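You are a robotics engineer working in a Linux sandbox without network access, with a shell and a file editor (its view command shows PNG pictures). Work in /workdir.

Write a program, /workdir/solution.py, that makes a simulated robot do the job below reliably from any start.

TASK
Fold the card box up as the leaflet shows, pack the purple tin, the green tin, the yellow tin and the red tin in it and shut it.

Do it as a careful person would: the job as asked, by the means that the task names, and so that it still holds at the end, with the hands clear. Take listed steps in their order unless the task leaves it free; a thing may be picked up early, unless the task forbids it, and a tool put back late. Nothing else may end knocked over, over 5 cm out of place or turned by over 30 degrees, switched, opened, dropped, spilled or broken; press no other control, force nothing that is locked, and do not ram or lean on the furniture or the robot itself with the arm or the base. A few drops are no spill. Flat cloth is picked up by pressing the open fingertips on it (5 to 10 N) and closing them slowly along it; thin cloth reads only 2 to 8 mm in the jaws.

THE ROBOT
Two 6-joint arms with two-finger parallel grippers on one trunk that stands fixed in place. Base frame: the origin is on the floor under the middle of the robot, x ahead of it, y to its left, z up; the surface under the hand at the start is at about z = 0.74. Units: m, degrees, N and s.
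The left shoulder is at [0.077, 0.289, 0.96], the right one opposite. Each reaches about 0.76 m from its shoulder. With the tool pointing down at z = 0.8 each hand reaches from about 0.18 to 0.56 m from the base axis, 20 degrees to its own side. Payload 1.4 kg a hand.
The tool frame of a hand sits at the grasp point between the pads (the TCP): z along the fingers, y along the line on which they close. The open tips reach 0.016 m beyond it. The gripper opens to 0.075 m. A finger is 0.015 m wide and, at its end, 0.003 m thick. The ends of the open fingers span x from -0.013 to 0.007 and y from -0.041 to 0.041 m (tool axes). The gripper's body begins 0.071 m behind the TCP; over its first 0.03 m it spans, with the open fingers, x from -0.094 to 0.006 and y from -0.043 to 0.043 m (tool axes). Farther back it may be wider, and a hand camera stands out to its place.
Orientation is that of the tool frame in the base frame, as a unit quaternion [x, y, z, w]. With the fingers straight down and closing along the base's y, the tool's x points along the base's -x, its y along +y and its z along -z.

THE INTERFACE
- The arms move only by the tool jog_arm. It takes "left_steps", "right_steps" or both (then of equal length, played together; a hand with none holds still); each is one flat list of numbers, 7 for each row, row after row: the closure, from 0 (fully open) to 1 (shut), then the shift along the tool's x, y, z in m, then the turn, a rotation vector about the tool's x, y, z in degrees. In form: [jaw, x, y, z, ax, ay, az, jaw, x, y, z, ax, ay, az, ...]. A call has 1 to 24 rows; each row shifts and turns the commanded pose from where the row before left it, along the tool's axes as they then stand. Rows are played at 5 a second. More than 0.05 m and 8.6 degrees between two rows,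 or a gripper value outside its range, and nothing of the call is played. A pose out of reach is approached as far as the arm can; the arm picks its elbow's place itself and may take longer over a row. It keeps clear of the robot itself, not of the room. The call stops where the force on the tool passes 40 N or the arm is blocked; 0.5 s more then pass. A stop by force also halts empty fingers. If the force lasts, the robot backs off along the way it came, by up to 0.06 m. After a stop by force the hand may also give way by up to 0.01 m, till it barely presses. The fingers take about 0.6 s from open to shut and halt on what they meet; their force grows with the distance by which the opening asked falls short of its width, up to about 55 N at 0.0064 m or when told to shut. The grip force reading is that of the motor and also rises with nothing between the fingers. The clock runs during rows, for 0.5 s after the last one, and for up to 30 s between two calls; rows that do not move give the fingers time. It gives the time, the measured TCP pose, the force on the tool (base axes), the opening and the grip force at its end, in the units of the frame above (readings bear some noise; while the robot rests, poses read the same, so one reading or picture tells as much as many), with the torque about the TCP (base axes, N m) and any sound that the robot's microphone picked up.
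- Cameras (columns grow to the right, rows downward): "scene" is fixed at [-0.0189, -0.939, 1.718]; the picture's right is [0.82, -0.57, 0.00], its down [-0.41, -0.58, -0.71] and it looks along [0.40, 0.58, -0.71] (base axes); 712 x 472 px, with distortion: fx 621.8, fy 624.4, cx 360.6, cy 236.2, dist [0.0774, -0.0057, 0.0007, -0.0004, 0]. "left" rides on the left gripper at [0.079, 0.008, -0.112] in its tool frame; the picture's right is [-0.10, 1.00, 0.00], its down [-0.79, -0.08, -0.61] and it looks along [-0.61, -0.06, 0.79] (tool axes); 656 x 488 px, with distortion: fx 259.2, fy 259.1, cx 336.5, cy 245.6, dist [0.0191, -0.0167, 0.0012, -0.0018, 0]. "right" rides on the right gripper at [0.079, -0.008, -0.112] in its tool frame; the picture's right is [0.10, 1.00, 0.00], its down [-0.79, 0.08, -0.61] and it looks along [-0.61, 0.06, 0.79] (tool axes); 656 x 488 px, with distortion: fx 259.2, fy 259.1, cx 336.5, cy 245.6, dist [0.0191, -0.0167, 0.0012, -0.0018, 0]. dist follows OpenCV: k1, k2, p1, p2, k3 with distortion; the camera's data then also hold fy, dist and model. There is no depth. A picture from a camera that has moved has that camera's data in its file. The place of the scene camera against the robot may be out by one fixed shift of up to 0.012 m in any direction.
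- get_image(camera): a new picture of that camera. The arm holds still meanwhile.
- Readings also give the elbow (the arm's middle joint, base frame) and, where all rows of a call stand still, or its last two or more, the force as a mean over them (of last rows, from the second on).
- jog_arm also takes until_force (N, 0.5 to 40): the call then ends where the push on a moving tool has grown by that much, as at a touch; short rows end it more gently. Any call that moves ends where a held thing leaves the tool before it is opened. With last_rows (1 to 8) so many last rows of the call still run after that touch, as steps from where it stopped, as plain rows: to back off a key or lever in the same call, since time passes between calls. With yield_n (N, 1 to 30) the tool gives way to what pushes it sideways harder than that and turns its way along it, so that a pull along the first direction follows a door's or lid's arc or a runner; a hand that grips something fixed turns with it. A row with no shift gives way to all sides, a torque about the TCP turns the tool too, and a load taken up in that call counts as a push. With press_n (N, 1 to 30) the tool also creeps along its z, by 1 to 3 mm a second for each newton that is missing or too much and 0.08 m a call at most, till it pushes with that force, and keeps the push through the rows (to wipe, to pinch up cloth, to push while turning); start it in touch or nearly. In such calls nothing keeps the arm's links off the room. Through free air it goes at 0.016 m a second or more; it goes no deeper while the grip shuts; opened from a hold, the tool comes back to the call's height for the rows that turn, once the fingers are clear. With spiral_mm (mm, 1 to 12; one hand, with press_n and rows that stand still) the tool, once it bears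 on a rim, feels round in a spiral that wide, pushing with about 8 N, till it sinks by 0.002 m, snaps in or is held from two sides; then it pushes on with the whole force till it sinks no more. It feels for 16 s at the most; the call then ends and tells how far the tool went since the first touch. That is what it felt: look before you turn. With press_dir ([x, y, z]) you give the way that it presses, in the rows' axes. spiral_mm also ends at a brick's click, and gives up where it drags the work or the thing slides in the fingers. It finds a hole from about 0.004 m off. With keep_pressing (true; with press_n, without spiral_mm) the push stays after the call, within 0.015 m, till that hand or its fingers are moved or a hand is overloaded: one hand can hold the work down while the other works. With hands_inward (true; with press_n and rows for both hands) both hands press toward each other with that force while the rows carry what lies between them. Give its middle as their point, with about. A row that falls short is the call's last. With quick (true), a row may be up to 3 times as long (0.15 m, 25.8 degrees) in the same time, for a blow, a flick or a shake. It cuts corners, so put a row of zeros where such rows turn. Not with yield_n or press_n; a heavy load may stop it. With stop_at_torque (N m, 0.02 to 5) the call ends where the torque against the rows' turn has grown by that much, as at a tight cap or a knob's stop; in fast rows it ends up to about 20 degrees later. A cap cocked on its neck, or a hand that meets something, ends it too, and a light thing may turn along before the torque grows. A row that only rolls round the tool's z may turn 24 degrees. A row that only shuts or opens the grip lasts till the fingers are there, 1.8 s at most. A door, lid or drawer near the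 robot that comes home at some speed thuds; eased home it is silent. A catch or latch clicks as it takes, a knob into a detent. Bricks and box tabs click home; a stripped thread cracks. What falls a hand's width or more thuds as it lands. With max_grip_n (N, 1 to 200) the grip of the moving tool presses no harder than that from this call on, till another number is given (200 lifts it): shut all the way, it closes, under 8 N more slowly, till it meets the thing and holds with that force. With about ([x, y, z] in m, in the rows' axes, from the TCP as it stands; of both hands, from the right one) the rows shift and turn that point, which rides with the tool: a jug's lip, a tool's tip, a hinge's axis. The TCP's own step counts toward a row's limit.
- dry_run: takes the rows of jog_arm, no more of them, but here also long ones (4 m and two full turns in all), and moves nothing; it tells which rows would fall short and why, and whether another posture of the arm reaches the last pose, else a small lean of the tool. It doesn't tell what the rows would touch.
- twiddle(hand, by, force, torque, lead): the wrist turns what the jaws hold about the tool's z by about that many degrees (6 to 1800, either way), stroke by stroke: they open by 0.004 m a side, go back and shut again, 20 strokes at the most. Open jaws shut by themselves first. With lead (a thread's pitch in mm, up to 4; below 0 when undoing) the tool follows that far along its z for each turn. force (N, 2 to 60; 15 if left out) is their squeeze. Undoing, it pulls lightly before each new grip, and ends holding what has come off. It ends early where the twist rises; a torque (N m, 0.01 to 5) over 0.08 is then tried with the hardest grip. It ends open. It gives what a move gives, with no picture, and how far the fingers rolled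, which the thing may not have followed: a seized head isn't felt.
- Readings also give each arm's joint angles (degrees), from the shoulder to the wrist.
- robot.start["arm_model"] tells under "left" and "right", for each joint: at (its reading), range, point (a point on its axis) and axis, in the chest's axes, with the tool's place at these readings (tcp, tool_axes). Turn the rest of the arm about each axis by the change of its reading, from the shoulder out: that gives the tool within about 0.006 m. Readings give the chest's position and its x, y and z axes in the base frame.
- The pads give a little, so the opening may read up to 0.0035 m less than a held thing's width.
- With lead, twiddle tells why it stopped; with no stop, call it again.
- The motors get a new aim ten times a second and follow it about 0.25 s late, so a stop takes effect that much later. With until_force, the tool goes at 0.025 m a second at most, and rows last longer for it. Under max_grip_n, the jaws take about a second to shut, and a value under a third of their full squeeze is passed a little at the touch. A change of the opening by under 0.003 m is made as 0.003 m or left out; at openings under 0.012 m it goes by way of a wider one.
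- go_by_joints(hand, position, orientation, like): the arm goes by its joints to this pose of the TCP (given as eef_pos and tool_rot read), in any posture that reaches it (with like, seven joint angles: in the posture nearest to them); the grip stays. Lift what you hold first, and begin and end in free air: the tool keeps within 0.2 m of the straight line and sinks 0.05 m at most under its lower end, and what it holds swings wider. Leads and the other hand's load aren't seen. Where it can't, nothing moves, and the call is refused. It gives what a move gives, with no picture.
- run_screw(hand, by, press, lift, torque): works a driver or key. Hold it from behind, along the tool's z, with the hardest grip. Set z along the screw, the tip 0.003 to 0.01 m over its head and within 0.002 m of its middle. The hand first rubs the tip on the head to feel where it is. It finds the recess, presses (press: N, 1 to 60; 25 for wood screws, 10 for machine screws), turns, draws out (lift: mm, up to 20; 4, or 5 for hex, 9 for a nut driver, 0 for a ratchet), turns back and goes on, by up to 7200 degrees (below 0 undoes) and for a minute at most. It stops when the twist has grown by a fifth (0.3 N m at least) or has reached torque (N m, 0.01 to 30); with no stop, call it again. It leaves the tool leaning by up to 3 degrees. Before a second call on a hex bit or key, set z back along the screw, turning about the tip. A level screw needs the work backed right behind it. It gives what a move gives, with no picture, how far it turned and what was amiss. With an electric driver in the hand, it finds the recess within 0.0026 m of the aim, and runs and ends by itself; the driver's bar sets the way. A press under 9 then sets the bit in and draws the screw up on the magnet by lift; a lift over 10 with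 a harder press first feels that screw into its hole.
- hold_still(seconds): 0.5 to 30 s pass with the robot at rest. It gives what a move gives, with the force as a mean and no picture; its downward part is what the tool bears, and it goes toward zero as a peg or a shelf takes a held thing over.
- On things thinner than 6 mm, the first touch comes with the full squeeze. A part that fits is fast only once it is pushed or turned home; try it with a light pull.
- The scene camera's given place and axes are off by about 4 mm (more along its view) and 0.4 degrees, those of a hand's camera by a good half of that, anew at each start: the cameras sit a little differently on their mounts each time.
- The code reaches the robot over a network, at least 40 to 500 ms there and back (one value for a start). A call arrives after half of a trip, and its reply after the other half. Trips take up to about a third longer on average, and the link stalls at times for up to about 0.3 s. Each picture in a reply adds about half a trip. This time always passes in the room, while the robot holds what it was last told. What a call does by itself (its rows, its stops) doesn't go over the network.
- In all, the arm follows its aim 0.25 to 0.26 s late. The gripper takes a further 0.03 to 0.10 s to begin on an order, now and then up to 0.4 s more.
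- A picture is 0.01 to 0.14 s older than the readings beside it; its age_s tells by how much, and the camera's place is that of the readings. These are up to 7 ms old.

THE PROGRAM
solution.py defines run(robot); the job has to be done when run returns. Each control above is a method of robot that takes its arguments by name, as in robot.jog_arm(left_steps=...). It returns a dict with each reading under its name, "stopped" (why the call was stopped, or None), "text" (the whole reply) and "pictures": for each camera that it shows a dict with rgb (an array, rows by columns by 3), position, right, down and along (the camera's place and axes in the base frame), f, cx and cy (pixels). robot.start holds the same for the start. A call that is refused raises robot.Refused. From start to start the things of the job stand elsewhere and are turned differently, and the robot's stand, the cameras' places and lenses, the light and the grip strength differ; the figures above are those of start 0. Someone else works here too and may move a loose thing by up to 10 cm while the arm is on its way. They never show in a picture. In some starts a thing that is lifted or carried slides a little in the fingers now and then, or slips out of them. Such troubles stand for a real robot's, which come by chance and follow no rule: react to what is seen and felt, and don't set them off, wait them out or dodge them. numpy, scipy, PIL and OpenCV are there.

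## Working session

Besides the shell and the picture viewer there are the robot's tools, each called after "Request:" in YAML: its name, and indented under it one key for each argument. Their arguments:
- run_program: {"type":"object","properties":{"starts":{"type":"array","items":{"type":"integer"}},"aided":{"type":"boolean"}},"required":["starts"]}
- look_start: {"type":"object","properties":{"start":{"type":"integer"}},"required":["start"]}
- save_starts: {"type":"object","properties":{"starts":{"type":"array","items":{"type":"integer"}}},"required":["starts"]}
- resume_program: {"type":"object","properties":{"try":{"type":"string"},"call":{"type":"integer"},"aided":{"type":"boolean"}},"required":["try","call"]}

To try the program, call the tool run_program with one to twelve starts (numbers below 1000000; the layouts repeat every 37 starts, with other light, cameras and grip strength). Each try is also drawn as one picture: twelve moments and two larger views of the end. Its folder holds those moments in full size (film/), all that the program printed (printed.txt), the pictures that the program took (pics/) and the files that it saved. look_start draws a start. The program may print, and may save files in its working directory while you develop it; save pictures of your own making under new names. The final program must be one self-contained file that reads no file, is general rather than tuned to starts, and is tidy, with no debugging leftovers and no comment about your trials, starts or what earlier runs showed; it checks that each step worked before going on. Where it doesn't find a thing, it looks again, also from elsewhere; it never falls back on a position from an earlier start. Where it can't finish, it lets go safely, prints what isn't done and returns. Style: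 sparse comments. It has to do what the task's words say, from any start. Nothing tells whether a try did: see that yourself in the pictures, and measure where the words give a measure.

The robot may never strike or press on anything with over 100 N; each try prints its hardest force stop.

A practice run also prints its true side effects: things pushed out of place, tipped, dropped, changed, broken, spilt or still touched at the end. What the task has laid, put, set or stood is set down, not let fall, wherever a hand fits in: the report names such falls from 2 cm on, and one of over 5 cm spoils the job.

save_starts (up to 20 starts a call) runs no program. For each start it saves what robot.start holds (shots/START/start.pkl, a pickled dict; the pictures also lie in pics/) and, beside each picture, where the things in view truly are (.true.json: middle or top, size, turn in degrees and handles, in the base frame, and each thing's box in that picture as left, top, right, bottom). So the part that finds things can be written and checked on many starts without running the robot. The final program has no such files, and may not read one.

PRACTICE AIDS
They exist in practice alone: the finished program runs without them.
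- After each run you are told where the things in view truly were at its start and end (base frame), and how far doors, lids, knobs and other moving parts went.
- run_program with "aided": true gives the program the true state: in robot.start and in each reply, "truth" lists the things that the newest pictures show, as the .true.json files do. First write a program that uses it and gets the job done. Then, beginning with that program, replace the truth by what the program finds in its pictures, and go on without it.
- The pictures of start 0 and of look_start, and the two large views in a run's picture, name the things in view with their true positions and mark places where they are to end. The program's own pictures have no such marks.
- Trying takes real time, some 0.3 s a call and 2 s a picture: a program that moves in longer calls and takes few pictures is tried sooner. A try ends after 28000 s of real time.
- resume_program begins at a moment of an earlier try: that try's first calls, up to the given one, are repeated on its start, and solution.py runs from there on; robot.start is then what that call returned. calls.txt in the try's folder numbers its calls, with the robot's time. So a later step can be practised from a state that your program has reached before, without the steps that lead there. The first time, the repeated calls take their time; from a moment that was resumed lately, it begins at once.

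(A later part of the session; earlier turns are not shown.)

```bash
cd /workdir && wc -l src/*.py && ls tmp tools && cat tmp/plan.txt | tail -30
```

```text
   205 src/a_kin.py
    98 src/b_box.py
   255 src/c_see.py
   316 src/d_rig.py
   247 src/e_eyes.py
   465 src/f_acts.py
   179 src/g_job.py
   122 src/x_dev.py
    16 src/y_run.py
  1903 total
tmp:
a.png
a1.py
a2.py
a3.py
a4.py
a5.py
e1.py
e10.py
e11.py
e12.py
e2.py
e3.py
e4.py
e5.py
e6.py
e7.py
e8.py
e9.py
ev.py
fits.pkl
leaflets.pkl
m.png
m1.png
map1.txt
map2.txt
mock
moved.py
plan.txt
plan_all.txt
qs.py
qs2.py
r.py
stroke.py
t.py
top.py
top2.py
v1.py
v2.py
v3.py
v4.py
v5.py

tools:
dev.py
e
ed.py
final.sh
fits.py
lg.sh
lib.py
maps.py
mk.sh
mock.py
montage.py
plan.py
see.py
smoke.py
surv.py
 5 301 -160  -5 lf230 | ->370,-92,-5 ->370,-128,-10 ->380,16,-5 PT:0.1 RT:0.1
 6 404 -185 -19 lf181 | ->390,-200,-10 ->400,-212,0 ->400,-92,-10 YT:0.2 ->400,28,-5
 7 437    1  -1 lf193 | ->380,-32,0 ->420,28,0 RT:0.3 ->400,64,0
 8 342  -68 -23 lf187 | ->390,28,-5 ->370,-20,-10 PT:0.1 ->400,28,-5
 9 436 -162  -1 lf143 | ->400,-116,-5 ->400,-8,-5 YT:0.2
10 465 -159  18 lf233 | ->410,-92,-10 ->400,-104,5 ->440,4,5 ->400,16,-5
11 396 -121  11 lf177 | ->370,-44,-10 ->410,-80,-5 RT:0.3 ->400,28,-5
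12 255  -97  -8 lf233 | ->340,-56,-5 ->360,-104,-10 ->350,28,-5 ->350,-20,-15 PT:0.1 ->380,28,-5
13 387 -195  -7 lf207 | ->390,-56,5
14 420  -63  -4 lf223 | ->390,-92,-10 ->420,28,0
15 500  -54  -1 lf140 | ->450,-44,-10 ->430,-32,-20 ->460,-80,-5 ->410,-80,-20 ->400,-8,5 RT:0.2
16 389  -22 -12 lf194 | ->370,-44,-5 ->400,28,-5 ->400,64,0
17 355  -48 -21 lf230 | ->400,28,-5 ->400,64,0
18 310 -141 -30 lf229 | ->360,-8,0
19 428 -162 -11 lf200 | ->420,16,5 ->400,28,-5
20 366 -117   4 lf167 | ->330,-116,-15 ->380,4,0 ->370,-8,-15
21 358  -96 -21 lf217 | ->400,28,-5 RT:0.3
22 450 -247 -10 lf177 | ->420,-188,-10 ->450,-92,0 ->440,-80,-10 ->360,28,-5
23 419 -160   1 lf223 | pNS:1.5c20.0 ->380,-20,0 ->400,28,-5
24 415 -230 -25 lf224 | ->410,-236,5 ->430,-104,-10 ->440,-104,0 ->430,-104,-10 ->420,28,-10
25 421 -101  -3 lf159 | ->370,-104,-5 ->380,-116,-15 ->390,4,-5 RT:0.3
26 433 -105 -10 lf209 | ->390,-56,0 ->420,28,0 RT:0.2
27 420 -230  -9 lf167 | ->400,-212,-5 ->400,-104,-5 ->360,-104,-5 ->400,28,-5
28 336 -103  -2 lf237 | ->410,-56,-10 ->380,-92,-15 ->400,28,-5 RT:0.3
29 426 -138  -2 lf160 | ->370,-140,-10 ->380,-164,10 ->400,-32,-5 YT:0.2
30 422 -243  11 lf160 | ->370,-200,-15 ->380,-224,0 ->400,-104,-5 YT:0.2 ->400,28,-5 RT:0.3
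31 394 -138 -12 lf200 | ->410,16,-5
32 412 -102  -1 lf167 | ->380,-104,-10 ->380,-140,-5 ->400,4,-5 YT:0.2
33 469 -107  10 lf223 | ->390,-68,0 ->420,-116,-5 ->420,28,10 ->400,28,-5
34 316 -121   4 lf223 | ->390,-80,0 ->370,-104,-15 ->380,28,-5 YT:0.2
```

```bash
cd /workdir && cat src/b_box.py src/g_job.py src/y_run.py src/x_dev.py
```

```text
# The blank lying flat: origin under the middle of the base, y toward the front wall, card from z = 0 to 3.

Panel = namedtuple('Panel', 'parent hinge heading outline')
CARD, WALL, TIN_RADIUS, TIN_HEIGHT, LEAFLET_LEAN = 3.0, 86.5, 27.5, 20.0, 19.0


def mirrored(half):
    return half + [(-x, y) for x, y in reversed(half)]


def blank():
    panels = {
        'base': Panel(None, (0, 0), 0, mirrored([(86.5, -86.5), (86.5, 86.5)])),
        'front': Panel('base', (0, 86.5), 90, mirrored([(88, 86.5), (88, 137.5)])),
        'top': Panel('front', (0, 137.5), 90, mirrored([(83, 137.5), (83, 144.4)])),
        'inner': Panel('top', (0, 144.4), 90, mirrored([(82, 144.4), (80.5, 194.5)])),
        'back': Panel('base', (0, -86.5), -90, mirrored([(88, -137.7), (88, -86.5)])),
        'lid': Panel('back', (0, -137.7), -90, mirrored([(81.7, -301), (81.7, -137.7)])),
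        'tuck': Panel('lid', (0, -301), -90, mirrored([(65, -344.5), (76, -301)]))}
    ear = [(89.5, 83.2), (135.7, 83.2), (135.7, 124), (125.5, 143.4), (89.5, 143.4)]
    wing = [(81.7, -294.5), (124.3, -279.5), (124.3, -191), (120, -183), (113, -170), (104, -159), (93, -149), (81.7, -144)]
    for s, end in ((-1, 'near '), (1, 'far ')):
        heading = 90 - 90 * s
        for name, parent, hinge, out, outline in (
                ('side', 'base', (86.5, 0), heading, [(86.5, -83.5), (137.7, -83.5), (137.7, 83.5), (86.5, 83.5)]),
                ('front ear', end + 'side', (112.6, 83.2), 90, ear),
                ('back ear', end + 'side', (112.6, -83.2), -90, [(x, -y) for x, y in reversed(ear)]),
                ('wing', 'lid', (81.7, -235), heading, wing)):
            panels[end + name] = Panel(parent, (s * hinge[0], hinge[1]), out, [(s * x, y) for x, y in outline[::s]])
    return panels


PANELS = blank()
CREASES = {name: shift(*p.hinge, CARD / 2) @ rz(p.heading) for name, p in PANELS.items()}
LENGTHS = {name: apply(inv(CREASES[name]), np.c_[p.outline, np.zeros(len(p.outline))])[:, 0].max() for name, p in PANELS.items()}
Solid = namedtuple('Solid', 'pose half rounding')


def family(*names):
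    """These panels and all that hang on them."""
    children = [name for name, panel in PANELS.items() if panel.parent in names]
    return names + (family(*children) if children else ())


class Box:
    def __init__(self, pose, angles=None):
        self.pose = pose
        self.angles = {name: 0.0 for name in PANELS} | (angles or {})

    def but(self, angles):
        return Box(self.pose, self.angles | angles)

    def pick(self, index):
        """Of angles that differ between ways and along them, the indexed part."""
        return Box(self.pose, {name: np.atleast_2d(a)[index if len(np.atleast_2d(a)) > 1 else (slice(None),) + index[1:]] if np.ndim(a) else a
                               for name, a in self.angles.items()})

    def panel(self, name):
        """Takes a panel's points from the flat blank to where they are now."""
        if name is None:
            return self.pose
        return self.crease(name) @ ry(-np.asarray(self.angles[name])) @ inv(CREASES[name])

    def crease(self, name):
        """On the crease: x outward in the plane of the panel it hangs on, z to the side that it folds to."""
        return self.panel(PANELS[name].parent) @ CREASES[name]

    def solids(self):
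        out = {}
        for name, panel in PANELS.items():
            low, high = np.min(panel.outline, 0), np.max(panel.outline, 0)
            out[name] = Solid(self.panel(name) @ shift(*(low + high) / 2, CARD / 2), np.r_[high - low, CARD] / 2, 0)
        return out


def distance(solid, points):
    d = np.abs(apply(inv(solid.pose), points)) - solid.half
    across = np.hypot(np.maximum(d[..., 0], 0), np.maximum(d[..., 1], 0)) - solid.rounding
    return np.hypot(np.maximum(across, 0), np.maximum(d[..., 2], 0)) + np.minimum(np.maximum(across, d[..., 2]), 0)


def tin_solid(place):
    return Solid(shift(*place[:2], place[2] + TIN_HEIGHT / 2), np.array([0, 0, TIN_HEIGHT / 2]), TIN_RADIUS)


def leaflet_solid(foot):
    return Solid(foot @ ry(LEAFLET_LEAN) @ shift(40, 0, 140), np.array([40, 230, 141]), 0)


def wall_solid(y):
    """Keeps the arm from what stands beyond the table's right end."""
    return Solid(shift(370, y - 200, 1000), np.array([600, 200, 500]), 0)


BOARD = Solid(shift(0, 0, 858), np.array([165, 480, 40]), 0)
FIXTURES = {'table': Solid(shift(400, 0, TABLE - 100), np.array([2000, 2000, 100]), 0), 'board': BOARD._replace(half=BOARD.half - [20, 0, 0])}


SPRING, STARTED = 0.58, 19.0
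HANDIEST = shift(395, 30, TABLE) @ rz(-3)
SPOTS = dict(zip(HUES, [(-37, -36), (37, -36), (-37, 27), (37, 27)]))


def unhandy(poses, wanted=HANDIEST):
    off = poses[..., :2, 3] - wanted[:2, 3]
    return norm([off[..., 0] / 200, off[..., 1] / 300, (yaw_of(poses) - yaw_of(wanted)) / 60], axis=0)


def any_angle(name, most=110):
    return {name: np.arange(-30 if 'ear' in name else 0, most, 1.5)}


class Job(Hands):
    """The steps in their order; each is looked at afterward and done again where needed."""

    def until(self, what, done, act, check, tries=4):
        self.doing = what
        for _ in range(tries):
            if done():
                return
            print('==', what)  #d
            try:
                self.arrange(act)
                self.perform(act)
            except Trouble as trouble:
                print(f'{what}: {trouble}')
                self.withdraw()
            check()
            self.checkpoint(what)  #d
        if not done():
            raise Trouble('it did not work out')

    def perform(self, act):
        list(act())
        self.busy.clear()

    def prospect(self, act, box):
        """How well the act could be done if the box lay so."""
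        real, self.box, self.merits = self.box, box, []
        self.quiet = True  #d
        try:
            next(act())
            return min(self.merits)
        except Unreachable:
            return -np.inf
        finally:
            self.box = real
            self.quiet = False  #d

    def free_places(self):
        """Poses to which the box can slide without meeting anything, the handiest first."""
        x, y, yaw = (a[:, 0] for a in grid(np.arange(300, 480, 10), np.arange(-260, 100, 12), np.arange(-20, 21, 5)))
        poses = shift(x, y, TABLE) @ rz(yaw)
        order = np.argsort(unhandy(poses))
        poses = poses[order[self.on_table(apply(poses[order], np.c_[PANELS['base'].outline, [0] * 4]), -12).all(-1)]]
        rim = rim_points(panel_poses(self.box, self.box.pose))[0][::2]
        solids = [(self.fixtures['leaflet'], 22)] + [(tin_solid(place), 14) for colour, place in self.tins.items() if not self.packed(colour)]
        start = apply(self.box.pose, rim)
        for solid, margin in solids:
            need = min(margin, distance(solid, start).min() - 2)
            for share in (1, 0.7, 0.4):
                poses = poses[distance(solid, start + share * (apply(poses, rim) - start)).min(-1) > (margin if share == 1 else need)]
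        return poses

    def arrange(self, act):
        """Slides the box if the act would go much better elsewhere."""
        walls = [name for name in ('near side', 'far side') if self.box.angles[name] > 60] + ['front'] * (self.box.angles['front'] > 80)
        here = self.prospect(act, self.box)
        if here > 0.1 or not walls:
            return
        poses, best, slide = self.free_places(), here + 0.3 - unhandy(self.box.pose), None
        for _ in range(14):
            if len(poses) == 0 or best > 0.5 - unhandy(poses[0]):
                break
            pose, poses = poses[0], poses[unhandy(poses, poses[0]) > 0.13]
            value = min(self.prospect(act, Box(pose, self.box.angles)), 0.5) - unhandy(pose)
            if value > best:
                slides = [partial(self.carry, wall, pose) for wall in walls]
                merits = {option: self.prospect(option, self.box) for option in slides}
                if max(merits.values()) > 0:
                    best, slide = value, max(merits, key=merits.get)
        print('  arrange %.2f -> %.2f' % (here, best), slide and (slide.args[0], slide.args[1][:2, 3], round(yaw_of(slide.args[1]))))  #d
        if slide:
            self.perform(slide)
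            self.inspect()

    def flap(self, name, most, least):
        def act():
            if self.box.angles[name] < 8:
                yield from self.pry(name, LENGTHS[name], family(name) + (PANELS[name].parent,), [-25, 0, 25], [17, 22, 27, 32])
                self.box.angles[name] = STARTED
            else:
                yield from self.sweep(name, most)
                self.box.angles[name] = SPRING * (most - 10)

        self.until('fold the ' + name, lambda: self.box.angles[name] >= least, act, lambda: self.inspect(any_angle(name)), 6)

    def sides(self):
        """The easier one comes first, since the box can be slid by it."""
        def ease(name):
            return self.box.angles[name] + self.prospect(partial(self.sweep, name, 148), self.box.but({name: STARTED}))

        for name in sorted(('near side', 'far side'), key=ease, reverse=True):
            self.flap(name, 148, 72)

    def ear(self, name):
        mosts = [152, 158, 162, 162, 162]

        def act():
            yield from self.fold_ear(name, mosts[0])
            self.box.angles[name] = 88
            del mosts[0]

        self.until('fold the ' + name, lambda: self.box.angles[name] >= 76, act, lambda: self.inspect(any_angle(name, 125)))

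    def curl(self):
        """How high the inner wall's edge stands."""
        return apply(self.box.panel('inner'), [0, 194.5, 0])[2] - TABLE

    def front(self, wholly=True):
        front, curl = (a[:, 0] for a in grid(np.r_[0, 9:70:3], np.arange(0, 140, 4)))
        front, curl = front[curl < 50 + 1.6 * front], curl[curl < 50 + 1.6 * front]
        top = np.maximum(0.3 * (curl - 30), 0)
        states = {name: np.r_[row, LATCHED[name]] for name, row in zip(ROLL, (front, top, curl - top))}

        def act():
            if self.curl() < 9:
                yield from self.pry('top', 57, ROLL, [-15, 0, 15], [27, 32, 37])
                self.box.angles['inner'] = STARTED
            else:
                yield from self.roll_front()

        if wholly:
            self.until('fold the front wall', lambda: self.box.angles['front'] > 80, act, lambda: self.inspect(states), 6)
            self.box.angles.update(LATCHED)
        else:
            self.until('start the inner wall', lambda: self.curl() >= 9, act, lambda: self.inspect(states))

    def back(self):
        def act():
            yield from self.fold_back()
            self.box.angles['back'] = 29

        self.until('fold the back wall', lambda: self.box.angles['back'] > 17, act, lambda: self.inspect(any_angle('back', 70)))

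    def flat(self):
        def act():
            yield from self.press_flat()
            self.box.angles['back'] = 3

        self.until('lay the lid flat', lambda: self.box.angles['back'] < 10, act, lambda: self.inspect(any_angle('back', 70)))

    def packed(self, colour):
        return colour in self.tins and abs(apply(inv(self.box.pose), self.tins[colour])[:2]).max() < 60

    def tin(self, colour):
        done = partial(self.packed, colour)
        self.until(f'pack the {colour} tin', done, lambda: self.pack(colour, *SPOTS[colour]), lambda: done() or self.find_tin(colour), 5)

    def lid(self):
        back, lid = (a[:, 0] for a in grid(np.arange(8, 90, 4), np.arange(0, 96, 4.5)))
        states = dict(back=back, lid=lid, tuck=np.where(back + lid > 168, 87.0, 60))

        def act():
            yield from self.shut()
            self.box.angles.update(back=88, lid=94, tuck=85)

        self.until('shut the lid', lambda: self.box.angles['back'] + self.box.angles['lid'] > 174, act, lambda: self.inspect(states))

    def steps(self):
        ends = ('near ', 'far ')
        return ([self.sides, partial(self.front, False)] + [partial(self.ear, end + 'front ear') for end in ends]
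                + [self.front] + [partial(self.ear, end + 'back ear') for end in ends] + [self.back, self.flat]
                + [partial(self.flap, end + 'wing', 174, 88) for end in ends] + [partial(self.flap, 'tuck', 112, 52), self.back]
                + [partial(self.tin, colour) for colour in HUES] + [self.lid])


def run(robot):
    job = Job(robot)
    try:
        for step in [job.find_blank, job.survey, job.look_around] + job.steps():
            step()
        print('The box is folded, packed and shut.')
    except (Trouble, robot.Refused) as trouble:
        print(f'Not done: {job.doing}, nor what comes after it ({trouble}).')
        if job.box is None:
            return
        job.withdraw()
    for hand in HANDS:
        with suppress(Trouble, robot.Refused):
            job.park(hand)


import pickle, os, time, builtins
def print(*a, **k):
    if os.path.basename(os.getcwd()) in ('workdir', 'tools'): return builtins.print(*a, **k)
    with open('log.txt', 'a') as f: builtins.print(*a, **k, file=f)
    if a and not str(a[0]).startswith((' ', '==', 'gauge', 'box')): builtins.print(*[str(x)[:150] for x in a], **k)
NAMES = {'card box ' + k: v for k, v in {'front wall': 'front', 'wall top': 'top', 'inner wall': 'inner', 'back wall': 'back', 'lid': 'lid', 'tuck flap': 'tuck'}.items()}
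for _a, _b in (('right', 'near'), ('left', 'far')):
    for _c, _d in (('side', 'side'), ('front ear', 'front ear'), ('back ear', 'back ear'), ('lid wing', 'wing')):
        NAMES[f'card box {_a} {_c}'] = f'{_b} {_d}'
def _short(k): return ''.join(w[0] for w in k.split()) if ' ' in k else k
def _note(g, reply):
    if not hasattr(g, 'ta'): g.ta = {}; g.tbox = None; g.ttins = {}; g.shown = {}; g.ttilt = 0
    truth = reply.get('truth') or []; g.fresh = set()
    for t in truth:
        n = t['name']
        if 'now' in t:
            k = NAMES.get(n, 'tuck' if 'flap' in n else n); g.ta[k] = t['now']; g.fresh.add(k)
        elif n.endswith(' tin'): g.ttins[n[:-4]] = np.array(t['centre']) * 1000 - [0, 0, 10]
        elif n == 'card box':
            c = np.array(t['centre']) * 1000; yaw = (t['yaw']) % 360 - 180; num = den = 0
            for u in truth:
                k = NAMES.get(u['name'])
                if k in PANELS and PANELS[k].parent == 'base' and 'pivot' in u:
                    m = PANELS[k].hinge; d = np.array(u['pivot'][:2]) * 1000 - c[:2]
                    num += m[0] * d[1] - m[1] * d[0]; den += m[0] * d[0] + m[1] * d[1]
            if den > 10000 and t['tilt'] < 3: yaw = (atan(num, den) + yaw) / 2
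            g.tbox = shift(c[0], c[1], TABLE) @ rz(yaw); g.ttilt = t['tilt']; g.fresh.add('box')
_call = Rig.call
def _call2(g, name, **a):
    g.calls = getattr(g, 'calls', 0) + 1; r = _call(g, name, **a)
    if name == 'get_image': _note(g, r)
    return r
Rig.call = _call2
def _where(g, B):
    if g.tbox is None: return ''
    D = inv(B) @ getattr(g, 'gauge', np.eye(4)) @ g.tbox
    return 'd(%.0f %.0f %.1f)%s ' % (D[0, 3], D[1, 3], yaw_of(D), ('' if 'box' in g.fresh else '~') + (' t%s' % g.ttilt if g.ttilt else ''))
def _state(g, cam):
    if not getattr(g, 'aided', False): return ''
    g.call('get_image', camera=cam)
    return _where(g, g.box.pose) + ' '.join('%s=%.0f' % (_short(k), v) for k, v in g.ta.items() if k in g.fresh and abs(v - g.box.angles.get(k, 0)) > 2.5)
Rig.state = _state
def _tips(g):
    return ' '.join('%s%s F%s' % (h[0], apply(inv(g.box.pose) @ a.pose, TIP).round(), (g.box.pose[:3, :3].T @ a.force).round()) for h, a in g.arms.items())
Rig.tips = _tips
def _planned(g, what, score, cost, text):
    if not getattr(g, 'quiet', 0): print('  plan', what, '%.2f cost %.2f' % (score, cost), text)
Rig.planned = _planned
def _stopped(g, hand, steps, rows, first, reply):
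    m = re.search(r'row (\d+)', reply['stopped'] or [l for l in reply['text'].split('\n') if 'out of reach' in l][0]); arm = g.arms[hand]
    s = steps[rows[min(first + int(m[1]), len(rows)) - 1][0]] if m else steps[-1]; q = arm.loaded(arm.solve(s.pose)[0], s.force, s.point)
    import traceback
    print('  at call', g.calls, [f.name + str(f.lineno) for f in traceback.extract_stack()[-6:-2]], 'q', q.round(), 'now', arm.q.round(), 'trunk %.2f' % off_trunk(hand, q, arm.width), 'F', arm.force.round(), 'w %.0f' % arm.width)
Rig.stopped = _stopped
def _trace(g, hand, k, step, lag):
    if getattr(g, 'verbose', 0):
        g.call('get_image', camera=OTHER[hand] if g.verbose == 2 else hand)
        return print('   ', k, 'lag', (g.box.pose[:3, :3].T @ lag).round(), (g.box.pose[:3, :3].T @ g.arms[hand].force).round(), 'w%.0f' % g.arms[hand].width, *['%s=%.0f' % (_short(n), g.ta[n]) for n in g.watch if n in g.fresh])
    if norm(lag) > 7 or norm(g.arms[hand].force) > 18: print('   lag', hand, k, (g.box.pose[:3, :3].T @ lag).round(), (g.box.pose[:3, :3].T @ g.arms[hand].force).round())
Rig.trace = _trace
def _record(g, kind, hand, view, fit, scans=None):
    d = dict(kind=kind, hand=hand, lens={k: v for k, v in view.lens.items() if k != 'rgb'}, jpg=cv2.imencode('.png', view.lens['rgb'])[1], pose=view.pose, top=view.top,
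             free=np.packbits(np.isfinite(view.free)), box=(g.box.pose, dict(g.box.angles)), scans=scans, ta=dict(g.ta), fresh=set(g.fresh), tbox=g.tbox, gauge=getattr(g, 'gauge', np.eye(4)), ttins=dict(g.ttins), tip=apply(g.arms[hand].pose, TIP))
    if kind == 'tin':
        d['tin'] = fit; print('  tin', fit[0], '%.2f' % fit[2], (fit[1][:2, 3] - apply(d['gauge'], g.ttins[fit[0]])[:2]).round(1) if fit[0] in g.ttins else '')
    elif fit is None: print('  ' + kind, hand, 'no fit')
    else:
        names = [n for a in scans or () for n in a]; e = view.pose @ inv(fit.camera) @ fit.box.pose @ inv(g.box.pose); tip = d['tip'] - [0, 0, 25]
        ang = ' '.join('%s=%.0f%s' % (_short(k), v, '/%.0f%s' % (g.ta[k], '' if k in g.fresh else '~') if k in g.ta else '') for k, v in fit.box.angles.items() if k in names or abs(v - g.box.angles[k]) > 4 or (k in g.fresh and abs(v - g.ta[k]) > 3))
        print('  ' + kind, '#%d' % g.calls, hand, '%d/%d' % (fit.matched.sum(), fit.seen.sum()), *['%d/%d' % (fit.matched[moved_by(a)].sum(), fit.seen[moved_by(a)].sum()) for a in scans or ()], 'fix', (apply(e, tip) - tip).round(1), _where(g, fit.box.pose) + ang)
    pickle.dump(d, open('see_%04d.pkl' % g.calls, 'wb'))
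Rig.record = _record
def _checkpoint(g, name):
    d = {k: v for k, v in g.__dict__.items() if k not in ('robot', 'sightings')}
    d.update(arms={h: a.__dict__ for h, a in g.arms.items()}, box=g.box.__dict__, fixtures={k: tuple(v) for k, v in g.fixtures.items()})
    pickle.dump(d, open('at_%d.pkl' % g.calls, 'wb')); print('  checkpoint', g.calls, 'cpu %.0f' % time.process_time())
Rig.checkpoint = _checkpoint
def restore(robot, run, call, cls=None):
    d = pickle.load(open('/workdir/runs/%s/at_%d.pkl' % (run, call), 'rb')); cls = cls or Job
    g = cls.__new__(cls); g.__dict__.update(d); g.robot = robot; g.sightings = []
    for h in HANDS:
        a = Arm.__new__(Arm); a.__dict__.update(d['arms'][h]); g.arms[h] = a
    g.box = Box(**d['box']); g.fixtures = {k: Solid(*v) for k, v in d['fixtures'].items()} | FIXTURES
    g.aided = 'truth' in robot.start; g.busy = dict(g.busy) if isinstance(g.busy, dict) else {}
    for a in g.arms.values(): a.astray = getattr(a, 'astray', False)
    return g
def begin(robot):
    g = Job(robot); _note(g, robot.start); g.aided = 'truth' in robot.start; g.next = 0
    g.find_blank(); g.survey(); g.look_around()
    if g.aided:
        g.gauge = g.box.pose @ inv(g.tbox)
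        print('gauge', untwist(inv(g.tbox) @ g.box.pose).round(1), {k: (v - apply(g.gauge, g.ttins[k]))[:2].round().tolist() for k, v in g.tins.items() if k in g.ttins})
    print('box', g.box.pose[:2, 3].round(), '%.0f' % yaw_of(g.box.pose), 'top', g.top.round().tolist()); g.checkpoint('cal')
    return g
def why(g, hand, poses, width, force=None, point=TIP, box=None, touch=(), top=1):
    arm = g.arms[hand]; q, slack = arm.solve(poses); pushed = q if force is None else arm.loaded(q, force, point)
    parts = {'j%d' % (j + 1): np.minimum(np.minimum(q, pushed) - LOWEST, HIGHEST - np.maximum(q, pushed))[..., j] / 8 for j in range(6)}
    parts['reach'] = np.minimum(slack, np.minimum(q, pushed)[..., 2] - FORE_BEND - 12) / 10
    c = arm.balls(q, np.broadcast_to(width, slack.shape)); need = np.minimum(0.2 * FROM_TIP, 20)
    for name, solid in (g.fixtures | {n: tin_solid(p) for n, p in g.tins.items()} | (box or g.box).solids()).items():
        gap = distance(solid, c) - RADII
        parts[name] = (np.where(ON_FINGER, np.inf, gap / need) if name in touch else np.where(FROM_TIP > 15, gap / need, np.inf) if name == 'table' else gap / (need + 4)).min(-1)
    parts['trunk'] = (distance(BOARD, balls(hand, pushed, np.broadcast_to(width, slack.shape))) - RADII - 7).min(-1) / 12
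    tot = np.min([v.min(-1) for v in parts.values()], 0)
    for i in np.argsort(-tot)[:top]:
        print('  why', hand, ' '.join('%s[%d]=%.2f' % (k, v[i].argmin(), v[i].min()) for k, v in sorted(parts.items(), key=lambda kv: kv[1][i].min())[:3]))
_rate = Rig.rate
def _rate2(g, hand, poses, width, **k):
    s = _rate(g, hand, poses, width, **k)
    if s.max() < getattr(g, 'explain', -9) and len(s) > 4 and not getattr(g, 'quiet', 0): why(g, hand, poses, width, **k)
    return s
Rig.rate = _rate2
def carry_on(g, last=99):
    try:
        for k, step in list(enumerate(g.steps()))[g.next:last]:
            g.next = k; step()
    except Trouble as t:
        print('NOT DONE', g.doing, t); g.withdraw()
    except Exception:
        import traceback; print('CRASH'); [print(l) for l in traceback.format_exc().splitlines()[-9:] if l.strip(' ~^')]
```

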